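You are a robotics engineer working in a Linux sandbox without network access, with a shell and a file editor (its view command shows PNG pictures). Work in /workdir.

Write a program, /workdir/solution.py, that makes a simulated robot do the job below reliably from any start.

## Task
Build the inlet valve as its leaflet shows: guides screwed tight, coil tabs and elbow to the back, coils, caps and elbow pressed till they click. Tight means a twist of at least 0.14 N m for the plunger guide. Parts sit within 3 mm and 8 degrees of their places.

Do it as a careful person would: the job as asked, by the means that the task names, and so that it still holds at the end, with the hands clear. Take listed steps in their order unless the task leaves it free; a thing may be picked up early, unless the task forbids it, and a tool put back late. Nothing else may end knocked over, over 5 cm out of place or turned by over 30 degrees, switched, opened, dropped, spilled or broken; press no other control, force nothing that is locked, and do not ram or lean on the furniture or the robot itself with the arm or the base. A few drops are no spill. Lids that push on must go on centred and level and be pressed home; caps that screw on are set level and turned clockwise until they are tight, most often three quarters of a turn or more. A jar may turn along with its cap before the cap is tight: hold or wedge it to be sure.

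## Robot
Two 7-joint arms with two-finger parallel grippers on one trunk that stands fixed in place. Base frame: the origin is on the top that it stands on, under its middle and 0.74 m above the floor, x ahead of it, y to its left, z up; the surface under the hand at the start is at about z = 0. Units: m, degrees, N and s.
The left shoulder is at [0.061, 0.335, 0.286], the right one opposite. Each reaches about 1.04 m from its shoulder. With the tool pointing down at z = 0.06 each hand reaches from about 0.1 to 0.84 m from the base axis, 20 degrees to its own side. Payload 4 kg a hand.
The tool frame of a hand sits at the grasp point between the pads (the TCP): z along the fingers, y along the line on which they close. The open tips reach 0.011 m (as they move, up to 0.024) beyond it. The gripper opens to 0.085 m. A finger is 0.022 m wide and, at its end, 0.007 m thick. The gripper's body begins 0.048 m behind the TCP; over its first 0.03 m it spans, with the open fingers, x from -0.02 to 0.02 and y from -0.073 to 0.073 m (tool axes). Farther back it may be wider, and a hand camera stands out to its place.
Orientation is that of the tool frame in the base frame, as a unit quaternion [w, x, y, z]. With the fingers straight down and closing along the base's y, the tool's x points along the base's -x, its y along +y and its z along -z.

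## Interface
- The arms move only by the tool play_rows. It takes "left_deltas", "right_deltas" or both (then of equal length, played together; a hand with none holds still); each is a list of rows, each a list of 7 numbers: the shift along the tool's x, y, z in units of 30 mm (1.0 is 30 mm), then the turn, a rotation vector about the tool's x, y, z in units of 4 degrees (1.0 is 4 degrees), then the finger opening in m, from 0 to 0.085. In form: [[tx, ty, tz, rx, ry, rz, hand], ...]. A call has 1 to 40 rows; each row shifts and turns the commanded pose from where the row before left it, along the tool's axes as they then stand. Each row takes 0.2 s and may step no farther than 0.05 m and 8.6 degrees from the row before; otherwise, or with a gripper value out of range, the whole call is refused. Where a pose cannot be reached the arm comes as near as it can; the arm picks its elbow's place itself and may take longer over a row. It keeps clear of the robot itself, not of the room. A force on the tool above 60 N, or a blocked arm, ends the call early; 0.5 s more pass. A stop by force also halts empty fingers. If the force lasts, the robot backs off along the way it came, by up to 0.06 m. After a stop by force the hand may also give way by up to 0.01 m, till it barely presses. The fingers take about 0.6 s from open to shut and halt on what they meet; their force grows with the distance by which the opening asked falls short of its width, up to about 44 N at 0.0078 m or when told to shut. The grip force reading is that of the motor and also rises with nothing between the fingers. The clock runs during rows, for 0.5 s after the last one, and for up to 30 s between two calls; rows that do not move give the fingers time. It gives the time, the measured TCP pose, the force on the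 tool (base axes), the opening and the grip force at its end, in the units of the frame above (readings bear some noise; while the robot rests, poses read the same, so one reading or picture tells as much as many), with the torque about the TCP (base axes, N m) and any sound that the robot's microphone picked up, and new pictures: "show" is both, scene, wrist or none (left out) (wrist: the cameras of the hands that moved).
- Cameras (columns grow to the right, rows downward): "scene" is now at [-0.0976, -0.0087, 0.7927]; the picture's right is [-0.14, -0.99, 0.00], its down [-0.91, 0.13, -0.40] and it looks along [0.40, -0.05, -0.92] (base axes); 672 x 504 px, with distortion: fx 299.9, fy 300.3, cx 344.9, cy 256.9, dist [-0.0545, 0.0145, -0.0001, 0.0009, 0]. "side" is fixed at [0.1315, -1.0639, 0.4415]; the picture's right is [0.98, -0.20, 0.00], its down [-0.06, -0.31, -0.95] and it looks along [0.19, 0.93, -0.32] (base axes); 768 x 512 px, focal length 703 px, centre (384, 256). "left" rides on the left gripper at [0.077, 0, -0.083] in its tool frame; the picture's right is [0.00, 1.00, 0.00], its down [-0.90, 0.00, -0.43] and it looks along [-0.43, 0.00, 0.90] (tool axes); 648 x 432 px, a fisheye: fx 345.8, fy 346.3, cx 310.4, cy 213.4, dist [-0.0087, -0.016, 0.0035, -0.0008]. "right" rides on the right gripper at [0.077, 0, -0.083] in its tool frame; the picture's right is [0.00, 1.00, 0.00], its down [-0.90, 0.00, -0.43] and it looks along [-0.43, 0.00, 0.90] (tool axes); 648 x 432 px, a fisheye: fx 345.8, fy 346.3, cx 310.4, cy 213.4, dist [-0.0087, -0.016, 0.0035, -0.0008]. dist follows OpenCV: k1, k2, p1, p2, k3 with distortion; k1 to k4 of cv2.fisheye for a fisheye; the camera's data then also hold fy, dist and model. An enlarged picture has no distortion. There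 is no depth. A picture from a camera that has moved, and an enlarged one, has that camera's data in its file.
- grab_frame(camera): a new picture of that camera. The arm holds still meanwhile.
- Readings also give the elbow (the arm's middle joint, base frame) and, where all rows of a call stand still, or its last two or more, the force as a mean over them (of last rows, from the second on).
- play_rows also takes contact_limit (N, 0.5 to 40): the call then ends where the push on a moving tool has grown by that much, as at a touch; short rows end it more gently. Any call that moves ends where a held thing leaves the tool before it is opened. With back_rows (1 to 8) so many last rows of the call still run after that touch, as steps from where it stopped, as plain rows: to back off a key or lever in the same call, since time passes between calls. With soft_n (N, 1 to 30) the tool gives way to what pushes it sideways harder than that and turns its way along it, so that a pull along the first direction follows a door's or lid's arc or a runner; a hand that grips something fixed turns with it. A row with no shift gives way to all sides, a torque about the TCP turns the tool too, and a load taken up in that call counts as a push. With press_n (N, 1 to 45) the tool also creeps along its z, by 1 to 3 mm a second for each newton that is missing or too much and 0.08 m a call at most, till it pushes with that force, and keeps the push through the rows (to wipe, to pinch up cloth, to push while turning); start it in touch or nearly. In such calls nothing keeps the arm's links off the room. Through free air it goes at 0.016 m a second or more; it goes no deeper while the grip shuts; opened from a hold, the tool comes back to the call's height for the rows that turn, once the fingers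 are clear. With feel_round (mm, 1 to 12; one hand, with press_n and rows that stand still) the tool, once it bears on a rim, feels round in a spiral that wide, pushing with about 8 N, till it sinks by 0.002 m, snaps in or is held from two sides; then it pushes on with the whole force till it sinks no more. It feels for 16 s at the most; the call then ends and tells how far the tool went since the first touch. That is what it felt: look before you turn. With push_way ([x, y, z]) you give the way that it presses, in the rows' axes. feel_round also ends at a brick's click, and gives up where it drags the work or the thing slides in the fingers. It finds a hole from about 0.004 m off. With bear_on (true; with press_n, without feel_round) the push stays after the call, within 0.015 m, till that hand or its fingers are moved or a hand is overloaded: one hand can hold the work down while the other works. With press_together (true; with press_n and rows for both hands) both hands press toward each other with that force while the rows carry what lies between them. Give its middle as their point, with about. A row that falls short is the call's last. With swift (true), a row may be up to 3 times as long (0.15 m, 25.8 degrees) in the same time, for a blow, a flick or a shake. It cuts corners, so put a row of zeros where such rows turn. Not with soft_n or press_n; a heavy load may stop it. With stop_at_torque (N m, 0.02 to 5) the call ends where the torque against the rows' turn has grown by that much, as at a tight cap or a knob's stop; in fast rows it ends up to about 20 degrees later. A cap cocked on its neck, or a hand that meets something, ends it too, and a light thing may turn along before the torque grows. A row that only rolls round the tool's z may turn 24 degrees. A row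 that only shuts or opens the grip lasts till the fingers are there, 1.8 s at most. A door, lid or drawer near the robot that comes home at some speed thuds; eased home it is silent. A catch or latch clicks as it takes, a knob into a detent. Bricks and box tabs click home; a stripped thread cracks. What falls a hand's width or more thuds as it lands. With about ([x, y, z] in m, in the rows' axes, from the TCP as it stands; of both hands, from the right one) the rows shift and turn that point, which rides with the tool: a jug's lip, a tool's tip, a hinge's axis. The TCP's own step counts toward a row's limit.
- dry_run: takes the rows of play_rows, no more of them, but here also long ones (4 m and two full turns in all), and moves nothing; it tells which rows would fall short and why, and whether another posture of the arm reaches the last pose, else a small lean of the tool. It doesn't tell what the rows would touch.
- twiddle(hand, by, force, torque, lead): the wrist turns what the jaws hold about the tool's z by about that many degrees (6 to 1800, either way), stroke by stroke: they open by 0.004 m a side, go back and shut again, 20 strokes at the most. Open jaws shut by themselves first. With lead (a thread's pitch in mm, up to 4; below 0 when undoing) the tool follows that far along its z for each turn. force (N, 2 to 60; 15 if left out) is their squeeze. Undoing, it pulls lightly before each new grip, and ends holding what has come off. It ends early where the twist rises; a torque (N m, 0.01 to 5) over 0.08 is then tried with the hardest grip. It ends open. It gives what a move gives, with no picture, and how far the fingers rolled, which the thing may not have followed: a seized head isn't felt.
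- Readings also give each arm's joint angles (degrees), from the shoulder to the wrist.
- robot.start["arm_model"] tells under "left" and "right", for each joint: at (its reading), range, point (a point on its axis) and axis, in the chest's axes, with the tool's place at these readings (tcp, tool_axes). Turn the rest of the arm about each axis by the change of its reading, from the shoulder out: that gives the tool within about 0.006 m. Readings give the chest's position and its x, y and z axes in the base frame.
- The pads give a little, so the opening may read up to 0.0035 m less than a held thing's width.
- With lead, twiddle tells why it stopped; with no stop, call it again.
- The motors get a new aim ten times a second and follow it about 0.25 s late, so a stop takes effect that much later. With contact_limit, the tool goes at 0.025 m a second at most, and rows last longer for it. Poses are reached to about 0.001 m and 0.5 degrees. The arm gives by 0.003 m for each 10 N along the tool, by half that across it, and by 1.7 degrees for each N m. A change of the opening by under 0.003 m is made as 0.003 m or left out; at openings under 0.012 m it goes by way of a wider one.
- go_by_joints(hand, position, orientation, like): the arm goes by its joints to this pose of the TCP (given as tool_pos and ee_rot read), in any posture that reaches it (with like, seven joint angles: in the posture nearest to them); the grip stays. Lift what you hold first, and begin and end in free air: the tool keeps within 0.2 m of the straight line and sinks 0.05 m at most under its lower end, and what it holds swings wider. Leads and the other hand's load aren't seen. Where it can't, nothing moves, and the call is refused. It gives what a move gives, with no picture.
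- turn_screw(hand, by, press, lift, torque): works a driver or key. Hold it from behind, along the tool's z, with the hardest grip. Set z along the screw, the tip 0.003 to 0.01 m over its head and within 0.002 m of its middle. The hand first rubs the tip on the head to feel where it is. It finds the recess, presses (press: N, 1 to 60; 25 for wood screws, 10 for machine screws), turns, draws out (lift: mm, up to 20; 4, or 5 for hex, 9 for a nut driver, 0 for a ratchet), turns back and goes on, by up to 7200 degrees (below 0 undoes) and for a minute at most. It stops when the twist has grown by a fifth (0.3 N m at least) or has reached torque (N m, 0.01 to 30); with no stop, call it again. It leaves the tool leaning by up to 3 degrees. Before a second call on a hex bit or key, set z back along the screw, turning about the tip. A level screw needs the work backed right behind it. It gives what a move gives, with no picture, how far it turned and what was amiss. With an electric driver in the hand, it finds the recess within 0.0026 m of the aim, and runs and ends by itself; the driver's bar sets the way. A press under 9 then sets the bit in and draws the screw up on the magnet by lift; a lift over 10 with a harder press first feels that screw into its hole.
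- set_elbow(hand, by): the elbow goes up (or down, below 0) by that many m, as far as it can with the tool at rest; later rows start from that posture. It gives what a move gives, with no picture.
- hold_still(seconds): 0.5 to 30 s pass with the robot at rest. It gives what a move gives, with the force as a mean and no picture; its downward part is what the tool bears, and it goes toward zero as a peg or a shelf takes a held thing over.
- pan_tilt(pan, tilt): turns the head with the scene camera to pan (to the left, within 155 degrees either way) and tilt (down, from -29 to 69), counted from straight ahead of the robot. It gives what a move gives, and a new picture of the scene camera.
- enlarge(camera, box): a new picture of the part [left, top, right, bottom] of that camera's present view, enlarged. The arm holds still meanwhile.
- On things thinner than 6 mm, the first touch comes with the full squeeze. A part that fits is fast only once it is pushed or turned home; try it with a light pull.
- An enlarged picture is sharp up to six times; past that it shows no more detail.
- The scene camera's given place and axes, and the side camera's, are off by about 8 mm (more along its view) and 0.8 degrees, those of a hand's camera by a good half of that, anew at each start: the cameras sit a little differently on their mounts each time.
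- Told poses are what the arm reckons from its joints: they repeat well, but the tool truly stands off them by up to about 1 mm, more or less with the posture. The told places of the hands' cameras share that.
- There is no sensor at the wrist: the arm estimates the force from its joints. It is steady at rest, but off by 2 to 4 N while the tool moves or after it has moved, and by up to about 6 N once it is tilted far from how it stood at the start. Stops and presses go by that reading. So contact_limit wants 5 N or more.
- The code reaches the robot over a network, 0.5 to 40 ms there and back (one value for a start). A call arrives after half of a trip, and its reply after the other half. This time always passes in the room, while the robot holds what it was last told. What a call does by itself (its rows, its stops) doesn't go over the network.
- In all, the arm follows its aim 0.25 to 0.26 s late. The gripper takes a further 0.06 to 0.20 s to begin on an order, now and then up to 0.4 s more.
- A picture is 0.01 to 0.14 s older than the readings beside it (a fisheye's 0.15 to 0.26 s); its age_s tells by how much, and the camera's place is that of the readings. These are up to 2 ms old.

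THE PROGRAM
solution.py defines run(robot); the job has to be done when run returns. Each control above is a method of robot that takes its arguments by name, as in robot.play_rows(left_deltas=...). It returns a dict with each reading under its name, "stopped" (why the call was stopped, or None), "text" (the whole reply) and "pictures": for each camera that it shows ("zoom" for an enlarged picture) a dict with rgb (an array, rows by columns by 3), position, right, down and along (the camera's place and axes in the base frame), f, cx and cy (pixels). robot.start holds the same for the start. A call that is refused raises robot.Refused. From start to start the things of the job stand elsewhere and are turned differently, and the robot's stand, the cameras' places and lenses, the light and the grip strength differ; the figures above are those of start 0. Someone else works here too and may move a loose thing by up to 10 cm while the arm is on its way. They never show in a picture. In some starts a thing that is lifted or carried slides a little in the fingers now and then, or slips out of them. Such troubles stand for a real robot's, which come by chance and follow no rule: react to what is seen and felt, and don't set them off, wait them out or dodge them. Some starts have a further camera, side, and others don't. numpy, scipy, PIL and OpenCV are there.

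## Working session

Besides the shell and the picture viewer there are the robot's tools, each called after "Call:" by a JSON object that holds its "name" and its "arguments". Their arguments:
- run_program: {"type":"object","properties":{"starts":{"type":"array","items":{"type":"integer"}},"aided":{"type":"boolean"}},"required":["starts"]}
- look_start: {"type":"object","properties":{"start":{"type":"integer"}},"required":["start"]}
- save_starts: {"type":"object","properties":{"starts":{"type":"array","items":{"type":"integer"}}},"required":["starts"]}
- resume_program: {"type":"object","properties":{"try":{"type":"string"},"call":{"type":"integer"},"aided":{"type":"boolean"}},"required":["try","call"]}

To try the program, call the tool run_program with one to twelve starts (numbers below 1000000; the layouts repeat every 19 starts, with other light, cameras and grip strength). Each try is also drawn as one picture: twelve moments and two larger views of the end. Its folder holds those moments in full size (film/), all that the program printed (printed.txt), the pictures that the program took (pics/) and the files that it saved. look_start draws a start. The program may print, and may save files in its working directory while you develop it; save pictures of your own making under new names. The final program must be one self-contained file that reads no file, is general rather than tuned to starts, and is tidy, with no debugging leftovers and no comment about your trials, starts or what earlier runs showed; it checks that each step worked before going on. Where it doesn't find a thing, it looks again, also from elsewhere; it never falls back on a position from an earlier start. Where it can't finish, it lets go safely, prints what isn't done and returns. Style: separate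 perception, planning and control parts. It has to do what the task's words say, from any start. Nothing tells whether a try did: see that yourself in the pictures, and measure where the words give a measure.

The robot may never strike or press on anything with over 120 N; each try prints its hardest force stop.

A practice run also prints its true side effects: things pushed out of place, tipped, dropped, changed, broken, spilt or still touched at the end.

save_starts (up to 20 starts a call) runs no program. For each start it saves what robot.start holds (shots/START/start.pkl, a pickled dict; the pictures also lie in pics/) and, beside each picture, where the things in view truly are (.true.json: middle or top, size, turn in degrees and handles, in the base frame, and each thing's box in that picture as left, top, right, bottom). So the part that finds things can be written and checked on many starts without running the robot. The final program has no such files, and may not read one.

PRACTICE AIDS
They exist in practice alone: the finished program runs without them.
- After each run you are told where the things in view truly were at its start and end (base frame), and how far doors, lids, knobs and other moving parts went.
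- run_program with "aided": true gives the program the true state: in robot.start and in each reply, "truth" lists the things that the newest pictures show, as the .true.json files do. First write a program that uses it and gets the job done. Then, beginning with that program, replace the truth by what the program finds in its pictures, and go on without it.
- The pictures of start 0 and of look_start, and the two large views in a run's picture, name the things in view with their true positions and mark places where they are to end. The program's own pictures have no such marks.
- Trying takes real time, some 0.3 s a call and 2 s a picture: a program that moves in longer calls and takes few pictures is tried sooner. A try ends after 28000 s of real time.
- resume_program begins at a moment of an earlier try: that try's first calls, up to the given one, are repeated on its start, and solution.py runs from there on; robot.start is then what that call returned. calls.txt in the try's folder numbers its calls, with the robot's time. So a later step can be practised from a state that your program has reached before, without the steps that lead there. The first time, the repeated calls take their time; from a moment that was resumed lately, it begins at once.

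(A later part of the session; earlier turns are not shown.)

Call:
{"name": "run_program", "arguments": {"starts": [0], "aided": true}}

```text
start 0: the program ran to its end; ended at 7 s after 16 calls; force stops 0; side effects: none; picture: runs/003_start0/film.png
truly, at the start (base frame, m): valve diaphragm middle [0.273, 0.237, 0.019], turned -95.0 degrees; steel plunger middle [0.16, -0.281, 0.015], turned 48.0 degrees; filter screen middle [0.308, 0.066, 0.021], turned -56.0 degrees; valve diaphragm middle [0.362, -0.375, 0.019], turned 84.0 degrees; steel plunger middle [0.329, 0.266, 0.026], turned -127.0 degrees; filter screen middle [0.308, -0.409, 0.021], turned -177.0 degrees; plunger guide middle [0.119, 0.158, 0.014], turned 165.0 degrees; red coil middle [0.22, -0.393, 0.027], turned 109.0 degrees; red dust cap middle [0.254, 0.081, 0.028], turned 127.0 degrees; plunger guide middle [0.261, -0.227, 0.025], turned -69.0 degrees; blue coil middle [0.328, 0.209, 0.027], turned 95.0 degrees; blue dust cap middle [0.374, -0.148, 0.028], turned -80.0 degrees; outlet elbow middle [0.404, -0.092, 0.02], turned 104.0 degrees; valve leaflet middle [0.62, -0.374, 0.133], turned -89.0 degrees; valve job board middle [0.341, -0.08, 0.017], turned -90.0 degrees; valve body middle [0.271, -0.08, 0.034], turned -90.0 degrees
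truly, at the end (base frame, m): valve diaphragm middle [0.273, 0.237, 0.019], turned -95.0 degrees; steel plunger middle [0.16, -0.281, 0.015], turned 48.0 degrees; filter screen middle [0.308, 0.066, 0.021], turned -56.0 degrees; valve diaphragm middle [0.362, -0.375, 0.019], turned 84.0 degrees; steel plunger middle [0.329, 0.266, 0.026], turned -127.0 degrees; filter screen middle [0.308, -0.409, 0.021], turned -177.0 degrees; plunger guide middle [0.119, 0.158, 0.014], turned 165.0 degrees; red coil middle [0.22, -0.393, 0.027], turned 109.0 degrees; red dust cap middle [0.254, 0.081, 0.028], turned 127.0 degrees; plunger guide middle [0.261, -0.227, 0.025], turned -69.0 degrees; blue coil middle [0.328, 0.209, 0.027], turned 95.0 degrees; blue dust cap middle [0.374, -0.148, 0.028], turned -80.0 degrees; outlet elbow middle [0.404, -0.092, 0.02], turned 104.0 degrees; valve leaflet middle [0.62, -0.374, 0.133], turned -89.0 degrees; valve job board middle [0.341, -0.08, 0.017], turned -90.0 degrees; valve body middle [0.271, -0.08, 0.034], turned -90.0 degrees
, 'pictures'])
3.70 times; it has an f, cx and cy of its own
dict_keys(['stopped', 'text', '3.70 times; it has an f, cx and cy of its own', 'truth', 'pictures'])
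{'position': array([-0.0976, -0.0087,  0.7927]), 'right': array([-0.1378, -0.9905,  0.    ]), 'down': array([-0.9081,  0.1263, -0.3992]), 'along': array([ 0.3954, -0.055 , -0.9169]), 'f': 1110.4, 'cx': 3.3, 'cy': 772.2, 'age_s': 0.025} (506, 672, 3)
t: 6.5
left_tool_pos: [0.4513, 0.0874, 0.2591]
left_ee_rot: [0.001, 0.0, 1.0, 0.0]
left_ft_force: [-0.1, -0.3, -0.2]
left_wrist_torque: [0.05, -0.04, 0.02]
left_width: 0.0853
left_grasp_force: 0.2
left_joint angles: [13.5, 25.6, -27.5, 85.9, 12.2, 71.5, 137.5]
left_elbow: [0.2352, 0.294, 0.6671]
right_tool_pos: [0.3594, -0.3744, 0.2495]
right_ee_rot: [0.213, -0.001, 0.977, 0.001]
right_ft_force: [-1.8, -0.6, 0.3]
right_wrist_torque: [0.17, -0.2, -0.17]
right_width: 0.0853
right_grasp_force: 0.1
right_joint angles: [-100.8, 35.7, -122.1, 133.0, 50.3, 52.6, 132.8]
right_elbow: [0.0, -0.5639, 0.631]
right joints allow a turn about the tool's z of: [360.0, -80.0]
chest position: [-0.0001, 0.0001, 0.2858]
chest axes: [[1.0, 0.0, 0.0], [0.0, 1.0, 0.0], [0.0, 0.0, 1.0]]
head pan, tilt: [-7.9, 66.5]
{'position': array([ 0.2543, -0.3744,  0.2938]), 'right': array([-0.0028,  1.    ,  0.0015]), 'down': array([6.425e-01, 7.000e-04, 7.663e-01]), 'along': array([ 0.7663,  0.0031, -0.6425]), 'f': 358.6, 'cx': 292.6, 'cy': 397.0, 'age_s': 0.232} (648, 648, 3)
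{'position': array([ 0.2543, -0.3744,  0.2938]), 'right': array([-0.0027,  1.    ,  0.0015]), 'down': array([6.425e-01, 6.000e-04, 7.663e-01]), 'along': array([ 0.7663,  0.0031, -0.6425]), 'f': 736.2, 'cx': 600.8, 'cy': 646.0, 'age_s': 0.228} (648, 648, 3)
{'position': array([ 0.2543, -0.3744,  0.2938]), 'right': array([-0.0027,  1.    ,  0.0015]), 'down': array([6.424e-01, 6.000e-04, 7.663e-01]), 'along': array([ 0.7663,  0.0031, -0.6424]), 'f': 673.0, 'cx': -18.8, 'cy': 634.9, 'age_s': 0.248} (648, 648, 3)
{'position': array([ 0.2543, -0.3744,  0.2938]), 'right': array([-0.0027,  1.    ,  0.0015]), 'down': array([6.424e-01, 6.000e-04, 7.663e-01]), 'along': array([ 0.7663,  0.003 , -0.6424]), 'f': 831.7, 'cx': 599.5, 'cy': 289.7, 'age_s': 0.245} (648, 648, 3)
{'position': array([ 0.2543, -0.3744,  0.2938]), 'right': array([-0.0026,  1.    ,  0.0015]), 'down': array([6.424e-01, 6.000e-04, 7.664e-01]), 'along': array([ 0.7664,  0.003 , -0.6424]), 'f': 774.0, 'cx': -21.6, 'cy': 290.2, 'age_s': 0.242} (648, 648, 3)
```

```bash
cd /workdir; ls -R runs/003_start0; cat runs/003_start0/calls.txt; head -c 5000 runs/003_start0/printed.txt
```

```text
runs/003_start0:
calls.txt
film
film.png
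pics
printed.txt
solution.py

runs/003_start0/film:
00_0s.png
01_0s.png
02_0s.png
03_3s.png
04_3s.png
05_3s.png
06_3s.png
07_3s.png
08_3s.png
09_7s.png
10_7s.png
11_7s.png

runs/003_start0/pics:
000_left.json
000_left.png
000_right.json
000_right.png
000_scene.json
000_scene.png
000_side.json
000_side.png
001_right.json
001_right.png
001_scene.json
001_scene.png
002_zoom.json
002_zoom.png
003_zoom.json
003_zoom.png
004_zoom.json
004_zoom.png
005_zoom.json
005_zoom.png
006_zoom.json
006_zoom.png
007_zoom.json
007_zoom.png
008_zoom.json
008_zoom.png
009_zoom.json
009_zoom.png
011_right.json
011_right.png
012_zoom.json
012_zoom.png
013_zoom.json
013_zoom.png
014_zoom.json
014_zoom.png
015_zoom.json
015_zoom.png
016_zoom.json
016_zoom.png
1 2.7 s play_rows
2 2.8 s enlarge
3 2.8 s enlarge
4 2.8 s enlarge
5 2.8 s enlarge
6 2.9 s enlarge
7 2.9 s enlarge
8 2.9 s enlarge
9 2.9 s enlarge
10 4.0 s hold_still
11 6.5 s play_rows
12 6.5 s enlarge
13 6.5 s enlarge
14 6.5 s enlarge
15 6.6 s enlarge
16 6.6 s enlarge
[{'name': 'valve diaphragm', 'centre': [0.273, 0.237, 0.019], 'size': [0.022, 0.022, 0.015], 'yaw': -95.0, 'tilt': 0, 'foot_top_z': [0.011, 0.026]}, {'name': 'steel plunger', 'centre': [0.16, -0.281, 0.015], 'size': [0.008, 0.008, 0.03], 'yaw': 48.0, 'tilt': 0, 'foot_top_z': [0.0, 0.03]}, {'name': 'filter screen', 'centre': [0.308, 0.066, 0.021], 'size': [0.025, 0.025, 0.02], 'yaw': -56.0, 'tilt': 0, 'foot_top_z': [0.011, 0.031]}, {'name': 'valve diaphragm', 'centre': [0.362, -0.375, 0.019], 'size': [0.022, 0.022, 0.015], 'yaw': 84.0, 'tilt': 0, 'foot_top_z': [0.011, 0.026]}, {'name': 'steel plunger', 'centre': [0.329, 0.266, 0.026], 'size': [0.008, 0.008, 0.03], 'yaw': -127.0, 'tilt': 0, 'foot_top_z': [0.011, 0.041]}, {'name': 'filter screen', 'centre': [0.308, -0.409, 0.021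], 'size': [0.025, 0.025, 0.02], 'yaw': -177.0, 'tilt': 0, 'foot_top_z': [0.011, 0.031]}, {'name': 'plunger guide', 'centre': [0.119, 0.158, 0.014], 'size': [0.036, 0.036, 0.058], 'yaw': 165.0, 'tilt': 106, 'foot_top_z': [-0.016, 0.043]}, {'name': 'red coil', 'centre': [0.22, -0.393, 0.027], 'size': [0.032, 0.047, 0.032], 'yaw': 109.0, 'tilt': 0, 'foot_top_z': [0.011, 0.043]}, {'name': 'red dust cap', 'centre': [0.254, 0.081, 0.028], 'size': [0.033, 0.033, 0.033], 'yaw': 127.0, 'tilt': 0, 'foot_top_z': [0.011, 0.044]}, {'name': 'plunger guide', 'centre': [0.261, -0.227, 0.025], 'size': [0.036, 0.036, 0.058], 'yaw': -69.0, 'tilt': 107, 'foot_top_z': [0.0, 0.051]}, {'name': 'blue coil', 'centre': [0.328, 0.209, 0.027], 'size': [0.032, 0.047, 0.032], 'yaw': 95.0, 'tilt': 0, 'foot_top_z': [0.011, 0.043]}, {'name': 'blue dust cap', 'centre': [0.374, -0.148, 0.028], 'size': [0.033, 0.033, 0.033], 'yaw': -80.0, 'tilt': 0, 'foot_top_z': [0.011, 0.044]}, {'name': 'outlet elbow', 'centre': [0.404, -0.092, 0.02], 'size': [0.018, 0.041, 0.034], 'yaw': 104.0, 'tilt': 90, 'foot_top_z': [0.011, 0.029]}, {'name': 'valve leaflet', 'centre': [0.62, -0.374, 0.133], 'size': [0.42, 0.193, 0.265], 'yaw': -89.0, 'tilt': 0, 'foot_top_z': [0.0, 0.265]}, {'name': 'valve job board', 'centre': [0.341, -0.08, 0.017], 'size': [0.74, 0.32, 0.033], 'yaw': -90.0, 'tilt': 0, 'foot_top_z': [0.0, 0.033]}, {'name': 'valve body', 'centre': [0.271, -0.08, 0.034], 'size': [0.144, 0.132, 0.046], 'yaw': -90.0, 'tilt': 0, 'foot_top_z': [0.011, 0.057]}]
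t: 2.7
left_tool_pos: [0.4513, 0.0874, 0.259]
left_ee_rot: [0.001, 0.0, 1.0, 0.0]
left_ft_force: [-0.2, -0.2, -0.2]
left_wrist_torque: [0.04, -0.04, 0.02]
left_width: 0.0853
left_grasp_force: 0.0
left_joint angles: [13.4, 25.6, -27.5, 85.9, 12.2, 71.5, 137.5]
left_elbow: [0.2352, 0.294, 0.6671]
right_tool_pos: [0.3511, -0.5999, 0.3507]
right_ee_rot: [0.001, 0.0, 1.0, 0.0]
right_ft_force: [-1.5, -0.1, -0.5]
right_wrist_torque: [0.02, -0.43, -0.02]
right_width: 0.0853
right_grasp_force: 0.1
right_joint angles: [-89.9, 46.1, -102.9, 83.8, 46.3, 103.5, 175.4]
right_elbow: [0.0481, -0.6291, 0.582]
right joints allow a turn about the tool's z of: [360.0, -10.0]
chest position: [-0.0001, 0.0001, 0.2858]
chest axes: [[1.0, 0.0, 0.0], [0.0, 1.0, 0.0], [0.0, 0.0, 1.0]]
head pan, tilt: [-7.9, 66.5]
dict_keys(['stopped', 'text', 't', 'left_tool_pos', 'left_ee_rot', 'left_ft_force', 'left_wrist_torque', 'left_width', 'left_grasp_force', 'left_joint angles', 'left_elbow', 'right_tool_pos', 'right_ee_rot', 'right_ft_force', 'right_wrist_torque', 'right_width', 'right_grasp_force', 'right_joint angles', 'right_elbow', "right joints allow a turn about the tool's z of", 'chest position', 'chest axes', 'head pan, tilt', 'truth', 'pictures'])
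3.70 times; it has an f, cx and cy of its own
dict_keys(['stopped', 'text', '3.70 times; it has an f, cx and cy of its own', 'truth', 'pictures'])
{'position': array([-0.0976, -0.0087,  0.7927]), 'right': array([-0.1378, -0.9905,  0.    ]), 'down': array([-0.9081,  0.1263, -0.3992]), 'along': array([ 0.3954, -0.055 , -0.9169]), 'f': 1110.4, 'cx': 3.3, 'cy': 772.2, 'age_s': 0.025} (506, 672, 3)
t: 6.5
left_tool_pos: [0.4513, 0.0874, 0.2591]
left_ee_rot: [0.001, 0.0, 1.0, 0.0]
left_ft_force: [-0.1, -0.3, -0.2]
left_wrist_torque: [0.05, -0.04, 0.02]
left_width: 0.0853
left_grasp_force: 0.2
left_joint angles: [13.5, 25.6, -27.5, 85.9, 12.2, 71.5, 137.5]
left_elbow: [0.2352, 0.294, 0.6671]
right_tool_pos: [0.3594, -0.3744, 0.2495]
right_ee_rot: [0.213, -0.001, 0.977, 0.001]
right_ft_force: [-1.8, -0.6, 0.3]
right_wrist_torque: [0.17, -0.2, -0.17]
right_width: 0.0853
right_grasp_force: 0.1
right_joint angles: [-100.8, 35.7, -122.1, 133.0, 50.3, 52.6, 132.8]
right_elbow: [0.0, -0.5639, 0.631]
right joints allow a turn about the tool's z of: [360.0, -80.0]
chest position: [-0.0001, 0.0001, 0.2858]
chest axes: [[1.0, 0.0, 0.0], [0.0, 1.0, 0.0], [0.0, 0.0, 1.0]]
head pan, tilt: [-7.9, 66.5]
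{'position': array([ 0.2543, -0.3744,  0.2938]), 'right': array([-0.0028,  1.    ,  0.0015]), 'down': array([6.425e-01, 7.000e-04, 7.663e-01]), 'along': array([ 0.7663,  0.0031, -0.6425]), 'f': 358.6, 'cx': 292.6, 'cy': 397.0, 'age_s':
```

```bash
cd /workdir; cat > mont.py <<'E'
import sys,cv2,numpy as np
def mont(files,out,cols=3,size=648,rot=False,label=True):
    ims=[]
    for f in files:
        im=cv2.imread(f) if isinstance(f,str) else f
        if rot: im=cv2.rotate(im,cv2.ROTATE_180)
        s=size/max(im.shape[:2]); im=cv2.resize(im,None,fx=s,fy=s,interpolation=cv2.INTER_AREA if s<1 else cv2.INTER_CUBIC)
        if label and isinstance(f,str): cv2.putText(im,f.split('/')[-1][:-4],(3,14),0,0.5,(0,255,255),1)
        ims.append(im)
    H=max(i.shape[0] for i in ims);W=max(i.shape[1] for i in ims)
    ims=[cv2.copyMakeBorder(i,0,H-i.shape[0],0,W-i.shape[1],0) for i in ims]
    while len(ims)%cols: ims.append(np.zeros_like(ims[0]))
    cv2.imwrite(out,np.vstack([np.hstack(ims[r:r+cols]) for r in range(0,len(ims),cols)]))
if __name__=='__main__':
    mont(sys.argv[4:],sys.argv[1],int(sys.argv[2]),int(sys.argv[3]))
E
python3 mont.py pics/a.png 2 672 runs/003_start0/pics/00[2-9]_zoom.png
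python3 -c "
from mont import mont
mont(['runs/003_start0/pics/0%d_zoom.png'%i for i in (16,15,14,13)],'pics/b.png',2,800,True)"
```

```text
(no output)
```

View /workdir/pics/a.png

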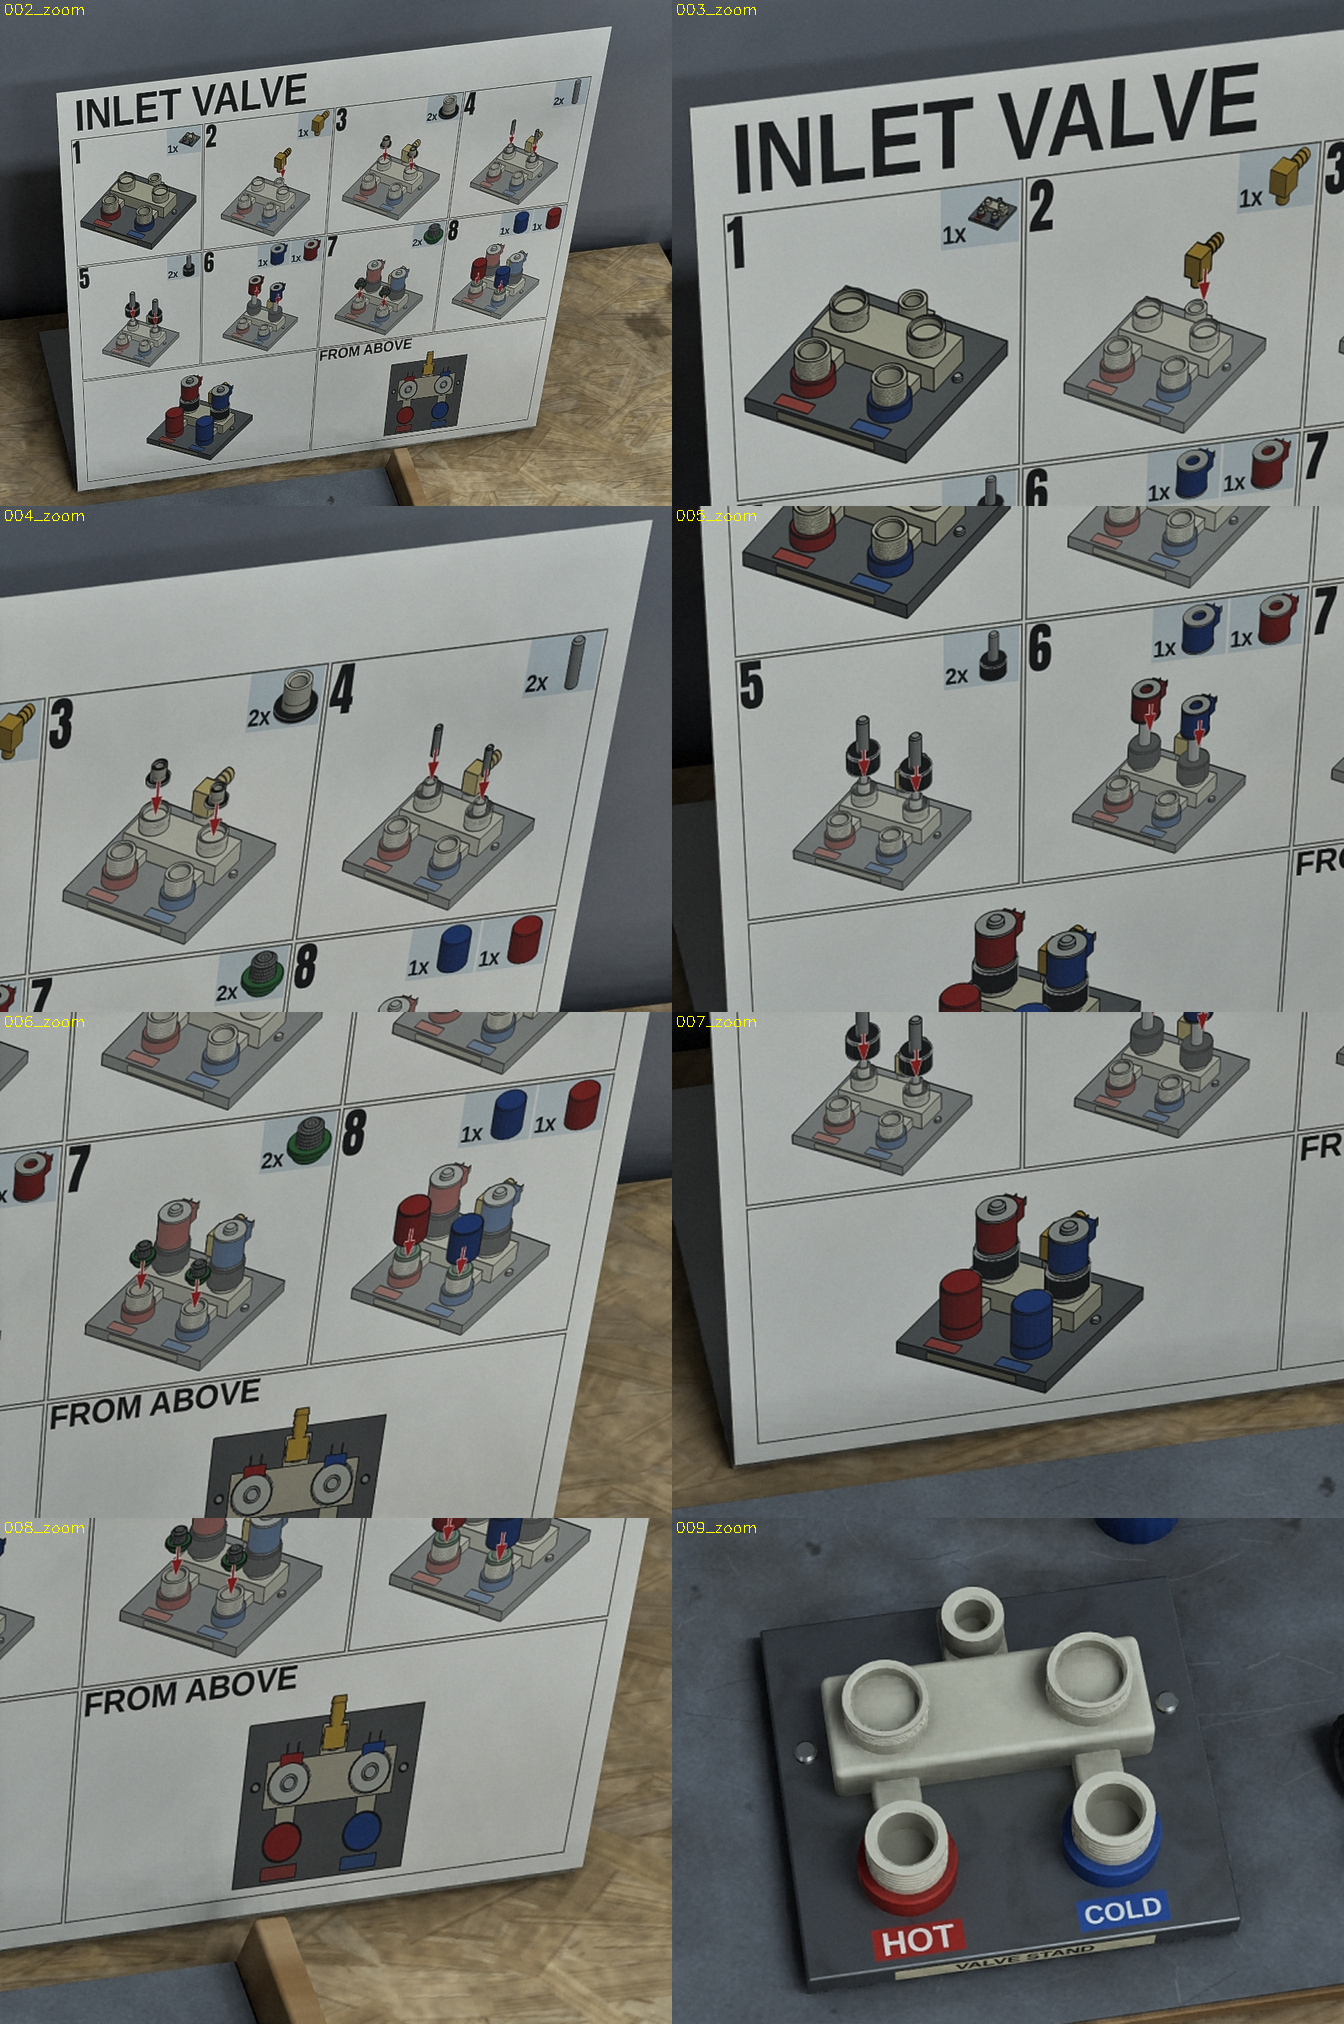

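View /workdir/pics/b.png

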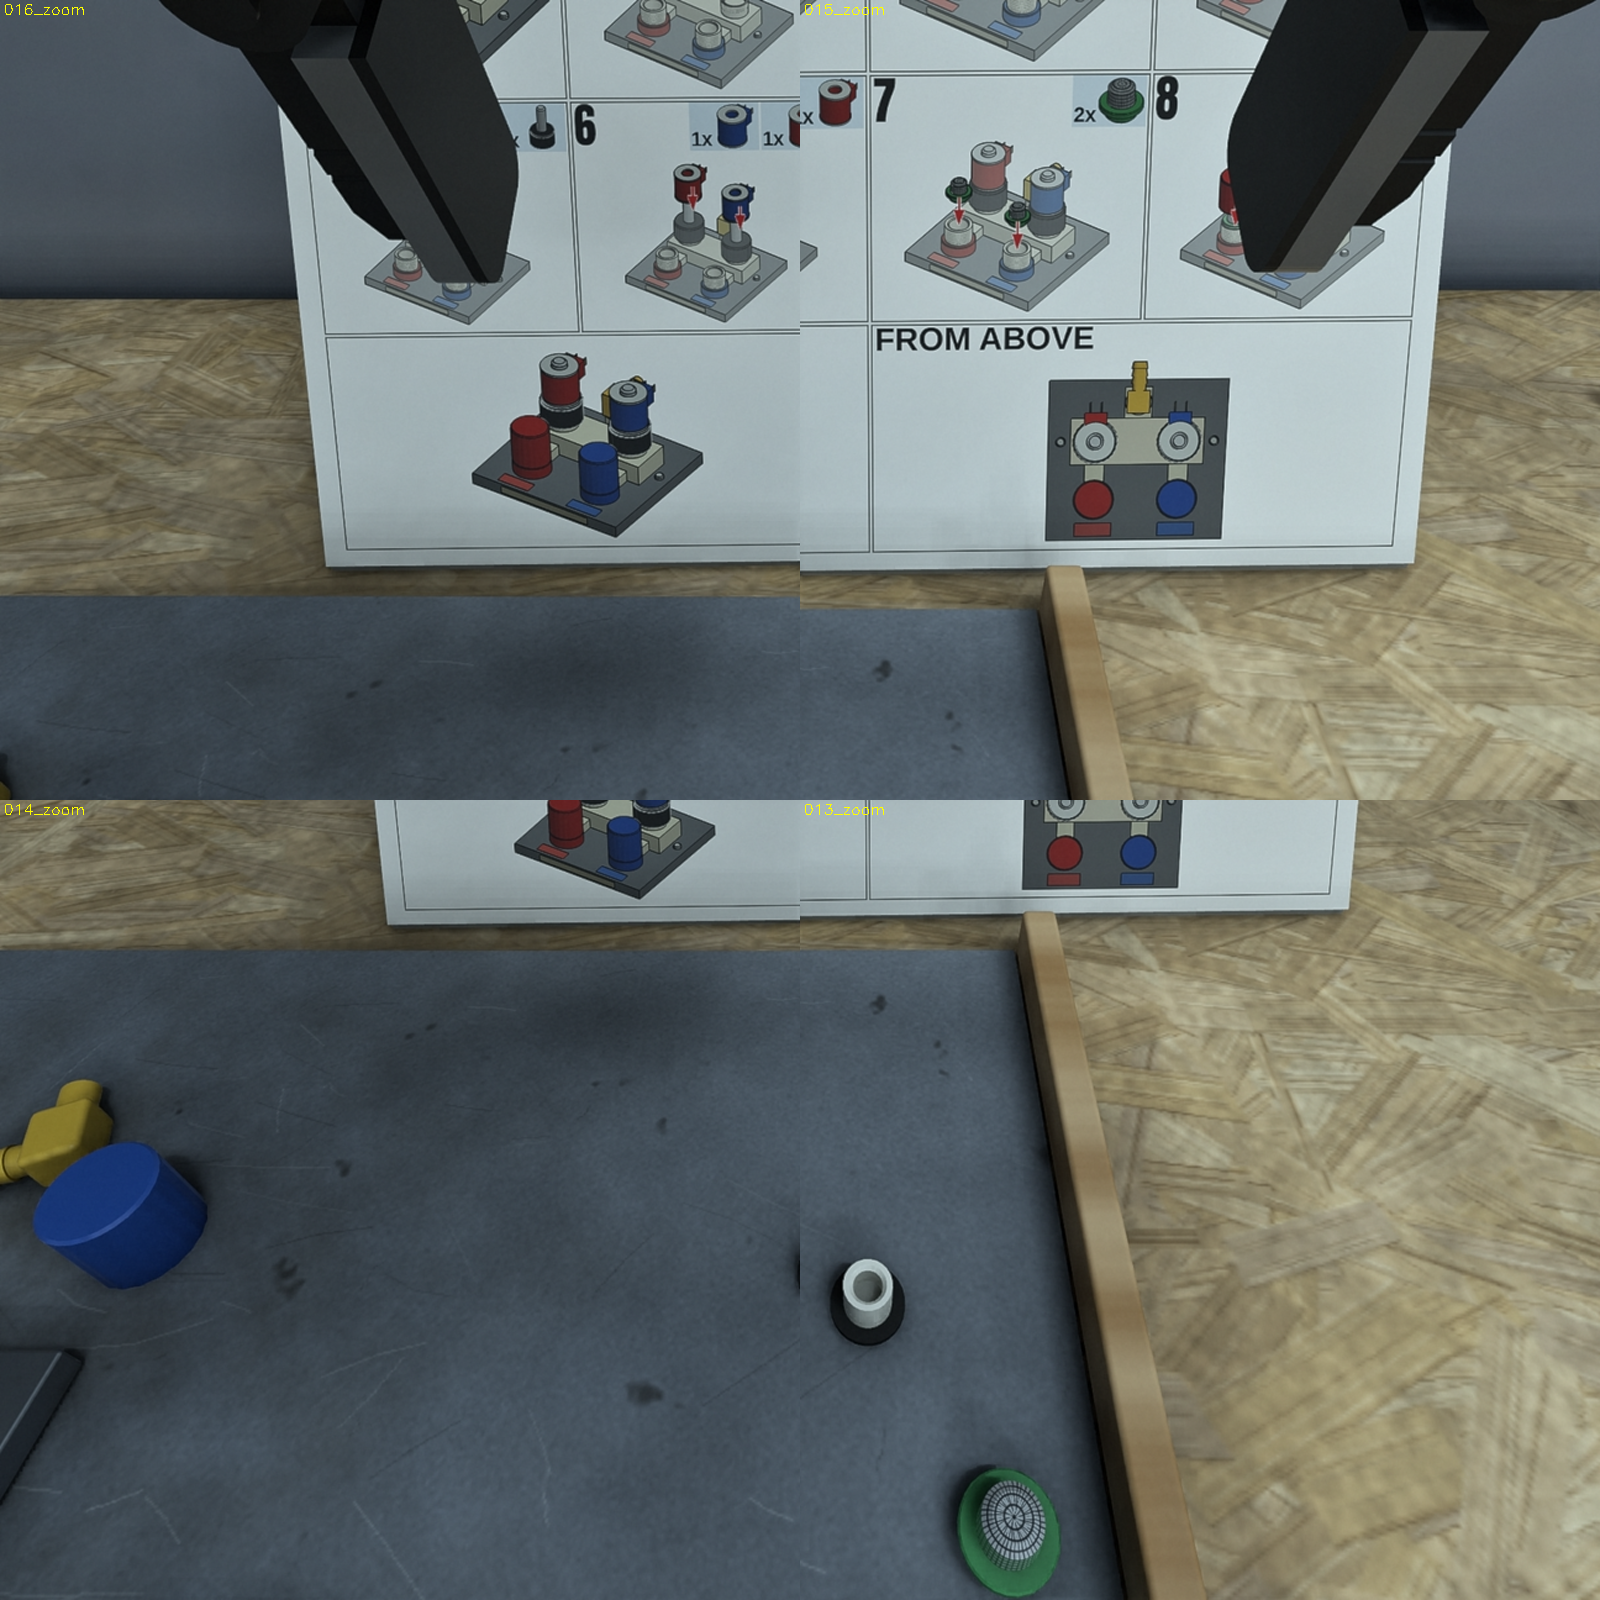

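```bash
cd /workdir; cat > solution.py <<'E'
import numpy as np, cv2, pickle
from scipy.spatial.transform import Rotation as Rot

def pose(r, hand):
    q = r[hand+'_ee_rot']
    return np.array(r[hand+'_tool_pos']), Rot.from_quat([q[1],q[2],q[3],q[0]]).as_matrix()

def rows_to(p,R,p1,R1,w,step=0.045,ang=8):
    rv = Rot.from_matrix(R.T@R1).as_rotvec()
    n = max(1,int(np.ceil(max(np.linalg.norm(p1-p)/step, np.degrees(np.linalg.norm(rv))/ang))))
    out=[]
    for i in range(n):
        Ri = R@Rot.from_rotvec(rv*i/n).as_matrix()
        out.append(list(Ri.T@(p1-p)/n/0.03)+list(np.degrees(rv)/n/4)+[w])
    return [[float(x) for x in r] for r in out]
DOWN=np.diag([-1.,1,-1])
def proj(cam,P):
    d=np.asarray(P)-cam['position']; v=np.array([d@cam['right'],d@cam['down'],d@cam['along']])
    if cam.get('model')=='fisheye':
        th=np.arctan2(np.hypot(v[0],v[1]),v[2]); k=cam['dist']
        thd=th*(1+k[0]*th**2+k[1]*th**4+k[2]*th**6+k[3]*th**8); s=thd/max(np.hypot(v[0],v[1]),1e-9)
        return np.array([cam['f']*v[0]*s+cam['cx'],cam['fy']*v[1]*s+cam['cy']])
    x,y=v[:2]/v[2]; k=cam.get('dist',[0]*5); r2=x*x+y*y; s=1+k[0]*r2+k[1]*r2*r2
    return np.array([cam['f']*x*s+cam['cx'],cam.get('fy',cam['f'])*y*s+cam['cy']])
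def run(robot):
    r=robot.start
    T=r['truth']
    st={'r':r}
    def go(hand,p1,R1,w=0.085,show='none'):
        p,R=pose(st['r'],hand)
        kw={hand+'_deltas':rows_to(p,R,np.array(p1),R1,w)+[[0,0,0,0,0,0,w]]}
        if show!='none': kw['show']=show
        st['r']=robot.play_rows(**kw)
        if st['r']['stopped']: print('STOP',st['r']['stopped'])
        return st['r']
    def view(hand,c,yaw,pitch,dist,half=60):
        R1=Rot.from_euler('z',yaw,degrees=True).as_matrix()@Rot.from_euler('y',pitch,degrees=True).as_matrix()@DOWN
        cam=np.array([0.077,0,-0.083]); al=np.array([-0.43,0,0.9025])
        p1=np.array(c)-R1@(cam+al*dist)
        r=go(hand,p1,R1,show='wrist')
        u=proj(r['pictures'][hand],c)
        z=robot.enlarge(camera=hand,box=[int(u[0]-half),int(u[1]-half),int(u[0]+half),int(u[1]+half)])
        print('view',hand,np.round(c,3),yaw,pitch,np.round(r[hand+'_tool_pos'],4),r[hand+'_joint angles'],z['pictures']['zoom']['f'])
    go('left',[0.4,0.4,0.26],DOWN)
    get=lambda n:[t for t in T if t['name']==n]
    go('right',[0.33,-0.15,0.2],DOWN)
    b=get('valve body')[0]['centre']
    view('right',b,0,25,0.26,130)
    view('right',b,0,-20,0.26,130)
    view('right',b,60,-20,0.26,130)
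    for t in T:
        if t['name'] in('valve body','valve leaflet','valve job board'): continue
        if t['centre'][1]>0 or t['centre'][0]<0.2: continue
        print(t)
        view('right',t['centre'],90,25,0.2)
        view('right',t['centre'],90,-25,0.2)
    view('right',[0.22,-0.21,0.02],90,-25,0.2)
E
```

```text
(no output)
```

Call:
{"name": "run_program", "arguments": {"starts": [0], "aided": true}}

```text
start 0: the program ran to its end; ended at 36 s after 34 calls; force stops 0; side effects: none; picture: runs/004_start0/film.png
truly, at the start (base frame, m): valve diaphragm middle [0.273, 0.237, 0.019], turned -95.0 degrees; steel plunger middle [0.16, -0.281, 0.015], turned 48.0 degrees; filter screen middle [0.308, 0.066, 0.021], turned -56.0 degrees; valve diaphragm middle [0.362, -0.375, 0.019], turned 84.0 degrees; steel plunger middle [0.329, 0.266, 0.026], turned -127.0 degrees; filter screen middle [0.308, -0.409, 0.021], turned -177.0 degrees; plunger guide middle [0.119, 0.158, 0.014], turned 165.0 degrees; red coil middle [0.22, -0.393, 0.027], turned 109.0 degrees; red dust cap middle [0.254, 0.081, 0.028], turned 127.0 degrees; plunger guide middle [0.261, -0.227, 0.025], turned -69.0 degrees; blue coil middle [0.328, 0.209, 0.027], turned 95.0 degrees; blue dust cap middle [0.374, -0.148, 0.028], turned -80.0 degrees; outlet elbow middle [0.404, -0.092, 0.02], turned 104.0 degrees; valve leaflet middle [0.62, -0.374, 0.133], turned -89.0 degrees; valve job board middle [0.341, -0.08, 0.017], turned -90.0 degrees; valve body middle [0.271, -0.08, 0.034], turned -90.0 degrees
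truly, at the end (base frame, m): valve diaphragm middle [0.273, 0.237, 0.019], turned -95.0 degrees; steel plunger middle [0.16, -0.281, 0.015], turned 48.0 degrees; filter screen middle [0.308, 0.066, 0.021], turned -56.0 degrees; valve diaphragm middle [0.362, -0.375, 0.019], turned 84.0 degrees; steel plunger middle [0.329, 0.266, 0.026], turned -127.0 degrees; filter screen middle [0.308, -0.409, 0.021], turned -177.0 degrees; plunger guide middle [0.119, 0.158, 0.014], turned 165.0 degrees; red coil middle [0.22, -0.393, 0.027], turned 109.0 degrees; red dust cap middle [0.254, 0.081, 0.028], turned 127.0 degrees; plunger guide middle [0.261, -0.227, 0.025], turned -69.0 degrees; blue coil middle [0.328, 0.209, 0.027], turned 95.0 degrees; blue dust cap middle [0.374, -0.148, 0.028], turned -80.0 degrees; outlet elbow middle [0.404, -0.092, 0.02], turned 104.0 degrees; valve body middle [0.271, -0.08, 0.034], turned -90.0 degrees; valve job board middle [0.341, -0.08, 0.017], turned -90.0 degrees; valve leaflet middle [0.62, -0.374, 0.133], turned -89.0 degrees
.1647] [0.8, -5.4, -59.3, 145.0, 12.5, 20.5, 141.5] 767.4
{'name': 'valve diaphragm', 'centre': [0.362, -0.375, 0.019], 'size': [0.022, 0.022, 0.015], 'yaw': 84.0, 'tilt': 0, 'foot_top_z': [0.011, 0.026]}
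view right [ 0.362 -0.375  0.019] 90 25 [ 0.3631 -0.341   0.1112] [-27.3, 64.9, -88.3, 125.2, 67.9, 99.4, 175.6] 1826.7
view right [ 0.362 -0.375  0.019] 90 -25 [ 0.3613 -0.3609  0.1095] [-37.1, 85.2, -112.6, 128.2, 70.9, 117.3, 175.3] 1826.7
{'name': 'filter screen', 'centre': [0.308, -0.409, 0.021], 'size': [0.025, 0.025, 0.02], 'yaw': -177.0, 'tilt': 0, 'foot_top_z': [0.011, 0.031]}
view right [ 0.308 -0.409  0.021] 90 25 [ 0.3079 -0.3756  0.1135] [-31.1, 70.0, -98.2, 136.1, 63.7, 105.7, 164.9] 1826.7
view right [ 0.308 -0.409  0.021] 90 -25 [ 0.3074 -0.4022  0.1108] [-47.6, 87.5, -121.3, 136.9, 63.7, 117.5, 175.2] 1826.7
{'name': 'red coil', 'centre': [0.22, -0.393, 0.027], 'size': [0.032, 0.047, 0.032], 'yaw': 109.0, 'tilt': 0, 'foot_top_z': [0.011, 0.043]}
view right [ 0.22  -0.393  0.027] 90 25 [ 0.2504 -0.3735  0.1164] [-39.9, 46.1, -90.0, 145.0, 58.9, 74.8, 175.1] 1784.0
view right [ 0.22  -0.393  0.027] 90 -25 [ 0.2501 -0.3742  0.117 ] [-40.4, 46.2, -90.5, 145.0, 58.8, 74.9, 175.4] 1781.8
{'name': 'plunger guide', 'centre': [0.261, -0.227, 0.025], 'size': [0.036, 0.036, 0.058], 'yaw': -69.0, 'tilt': 107, 'foot_top_z': [0.0, 0.051]}
view right [ 0.261 -0.227  0.025] 90 25 [ 0.2612 -0.1943  0.1179] [5.1, 51.5, -75.8, 123.5, 50.6, 82.2, 157.6] 1826.7
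view right [ 0.261 -0.227  0.025] 90 -25 [ 0.2615 -0.2757  0.1103] [-54.6, 97.2, -130.2, 144.9, 62.0, 93.1, 175.2] 1826.7
{'name': 'blue dust cap', 'centre': [0.374, -0.148, 0.028], 'size': [0.033, 0.033, 0.033], 'yaw': -80.0, 'tilt': 0, 'foot_top_z': [0.011, 0.044]}
view right [ 0.374 -0.148  0.028] 90 25 [ 0.3741 -0.115   0.119 ] [7.9, 70.4, -85.0, 97.8, 64.7, 107.1, 165.9] 1826.7
view right [ 0.374 -0.148  0.028] 90 -25 [ 0.3738 -0.1973  0.1128] [-30.9, 106.4, -132.9, 128.0, 78.8, 108.3, 175.2] 1826.7
{'name': 'outlet elbow', 'centre': [0.404, -0.092, 0.02], 'size': [0.018, 0.041, 0.034], 'yaw': 104.0, 'tilt': 90, 'foot_top_z': [0.011, 0.029]}
view right [ 0.404 -0.092  0.02 ] 90 25 [ 0.4034 -0.0588  0.1113] [15.2, 71.5, -80.3, 84.8, 67.1, 107.7, 172.6] 1829.0
view right [ 0.404 -0.092  0.02 ] 90 -25 [ 0.4047 -0.1414  0.1043] [-19.3, 110.0, -134.9, 122.0, 87.8, 113.1, 175.4] 1829.0
view right [ 0.22 -0.21  0.02] 90 -25 [ 0.2717 -0.227   0.1044] [-46.8, 91.4, -120.9, 145.0, 69.6, 83.9, 168.6] 1627.8
```

```bash
cd /workdir; head -20 runs/004_start0/printed.txt; python3 mont.py pics/a.png 4 500 runs/004_start0/pics/*_zoom.png
```

```text
view right [ 0.271 -0.08   0.034] 0 25 [ 0.3043 -0.0798  0.1864] [-5.5, 48.2, -69.3, 97.1, 23.0, 77.5, 111.3] 775.2
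view right [ 0.271 -0.08   0.034] 0 -20 [ 0.186  -0.0797  0.1649] [38.6, 14.3, -54.2, 132.7, 44.0, 49.0, 55.4] 775.6
view right [ 0.271 -0.08   0.034] 60 -20 [ 0.2106 -0.121   0.1647] [0.8, -5.4, -59.3, 145.0, 12.5, 20.5, 141.5] 767.4
{'name': 'valve diaphragm', 'centre': [0.362, -0.375, 0.019], 'size': [0.022, 0.022, 0.015], 'yaw': 84.0, 'tilt': 0, 'foot_top_z': [0.011, 0.026]}
view right [ 0.362 -0.375  0.019] 90 25 [ 0.3631 -0.341   0.1112] [-27.3, 64.9, -88.3, 125.2, 67.9, 99.4, 175.6] 1826.7
view right [ 0.362 -0.375  0.019] 90 -25 [ 0.3613 -0.3609  0.1095] [-37.1, 85.2, -112.6, 128.2, 70.9, 117.3, 175.3] 1826.7
{'name': 'filter screen', 'centre': [0.308, -0.409, 0.021], 'size': [0.025, 0.025, 0.02], 'yaw': -177.0, 'tilt': 0, 'foot_top_z': [0.011, 0.031]}
view right [ 0.308 -0.409  0.021] 90 25 [ 0.3079 -0.3756  0.1135] [-31.1, 70.0, -98.2, 136.1, 63.7, 105.7, 164.9] 1826.7
view right [ 0.308 -0.409  0.021] 90 -25 [ 0.3074 -0.4022  0.1108] [-47.6, 87.5, -121.3, 136.9, 63.7, 117.5, 175.2] 1826.7
{'name': 'red coil', 'centre': [0.22, -0.393, 0.027], 'size': [0.032, 0.047, 0.032], 'yaw': 109.0, 'tilt': 0, 'foot_top_z': [0.011, 0.043]}
view right [ 0.22  -0.393  0.027] 90 25 [ 0.2504 -0.3735  0.1164] [-39.9, 46.1, -90.0, 145.0, 58.9, 74.8, 175.1] 1784.0
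view right [ 0.22  -0.393  0.027] 90 -25 [ 0.2501 -0.3742  0.117 ] [-40.4, 46.2, -90.5, 145.0, 58.8, 74.9, 175.4] 1781.8
{'name': 'plunger guide', 'centre': [0.261, -0.227, 0.025], 'size': [0.036, 0.036, 0.058], 'yaw': -69.0, 'tilt': 107, 'foot_top_z': [0.0, 0.051]}
view right [ 0.261 -0.227  0.025] 90 25 [ 0.2612 -0.1943  0.1179] [5.1, 51.5, -75.8, 123.5, 50.6, 82.2, 157.6] 1826.7
view right [ 0.261 -0.227  0.025] 90 -25 [ 0.2615 -0.2757  0.1103] [-54.6, 97.2, -130.2, 144.9, 62.0, 93.1, 175.2] 1826.7
{'name': 'blue dust cap', 'centre': [0.374, -0.148, 0.028], 'size': [0.033, 0.033, 0.033], 'yaw': -80.0, 'tilt': 0, 'foot_top_z': [0.011, 0.044]}
view right [ 0.374 -0.148  0.028] 90 25 [ 0.3741 -0.115   0.119 ] [7.9, 70.4, -85.0, 97.8, 64.7, 107.1, 165.9] 1826.7
view right [ 0.374 -0.148  0.028] 90 -25 [ 0.3738 -0.1973  0.1128] [-30.9, 106.4, -132.9, 128.0, 78.8, 108.3, 175.2] 1826.7
{'name': 'outlet elbow', 'centre': [0.404, -0.092, 0.02], 'size': [0.018, 0.041, 0.034], 'yaw': 104.0, 'tilt': 90, 'foot_top_z': [0.011, 0.029]}
view right [ 0.404 -0.092  0.02 ] 90 25 [ 0.4034 -0.0588  0.1113] [15.2, 71.5, -80.3, 84.8, 67.1, 107.7, 172.6] 1829.0
```

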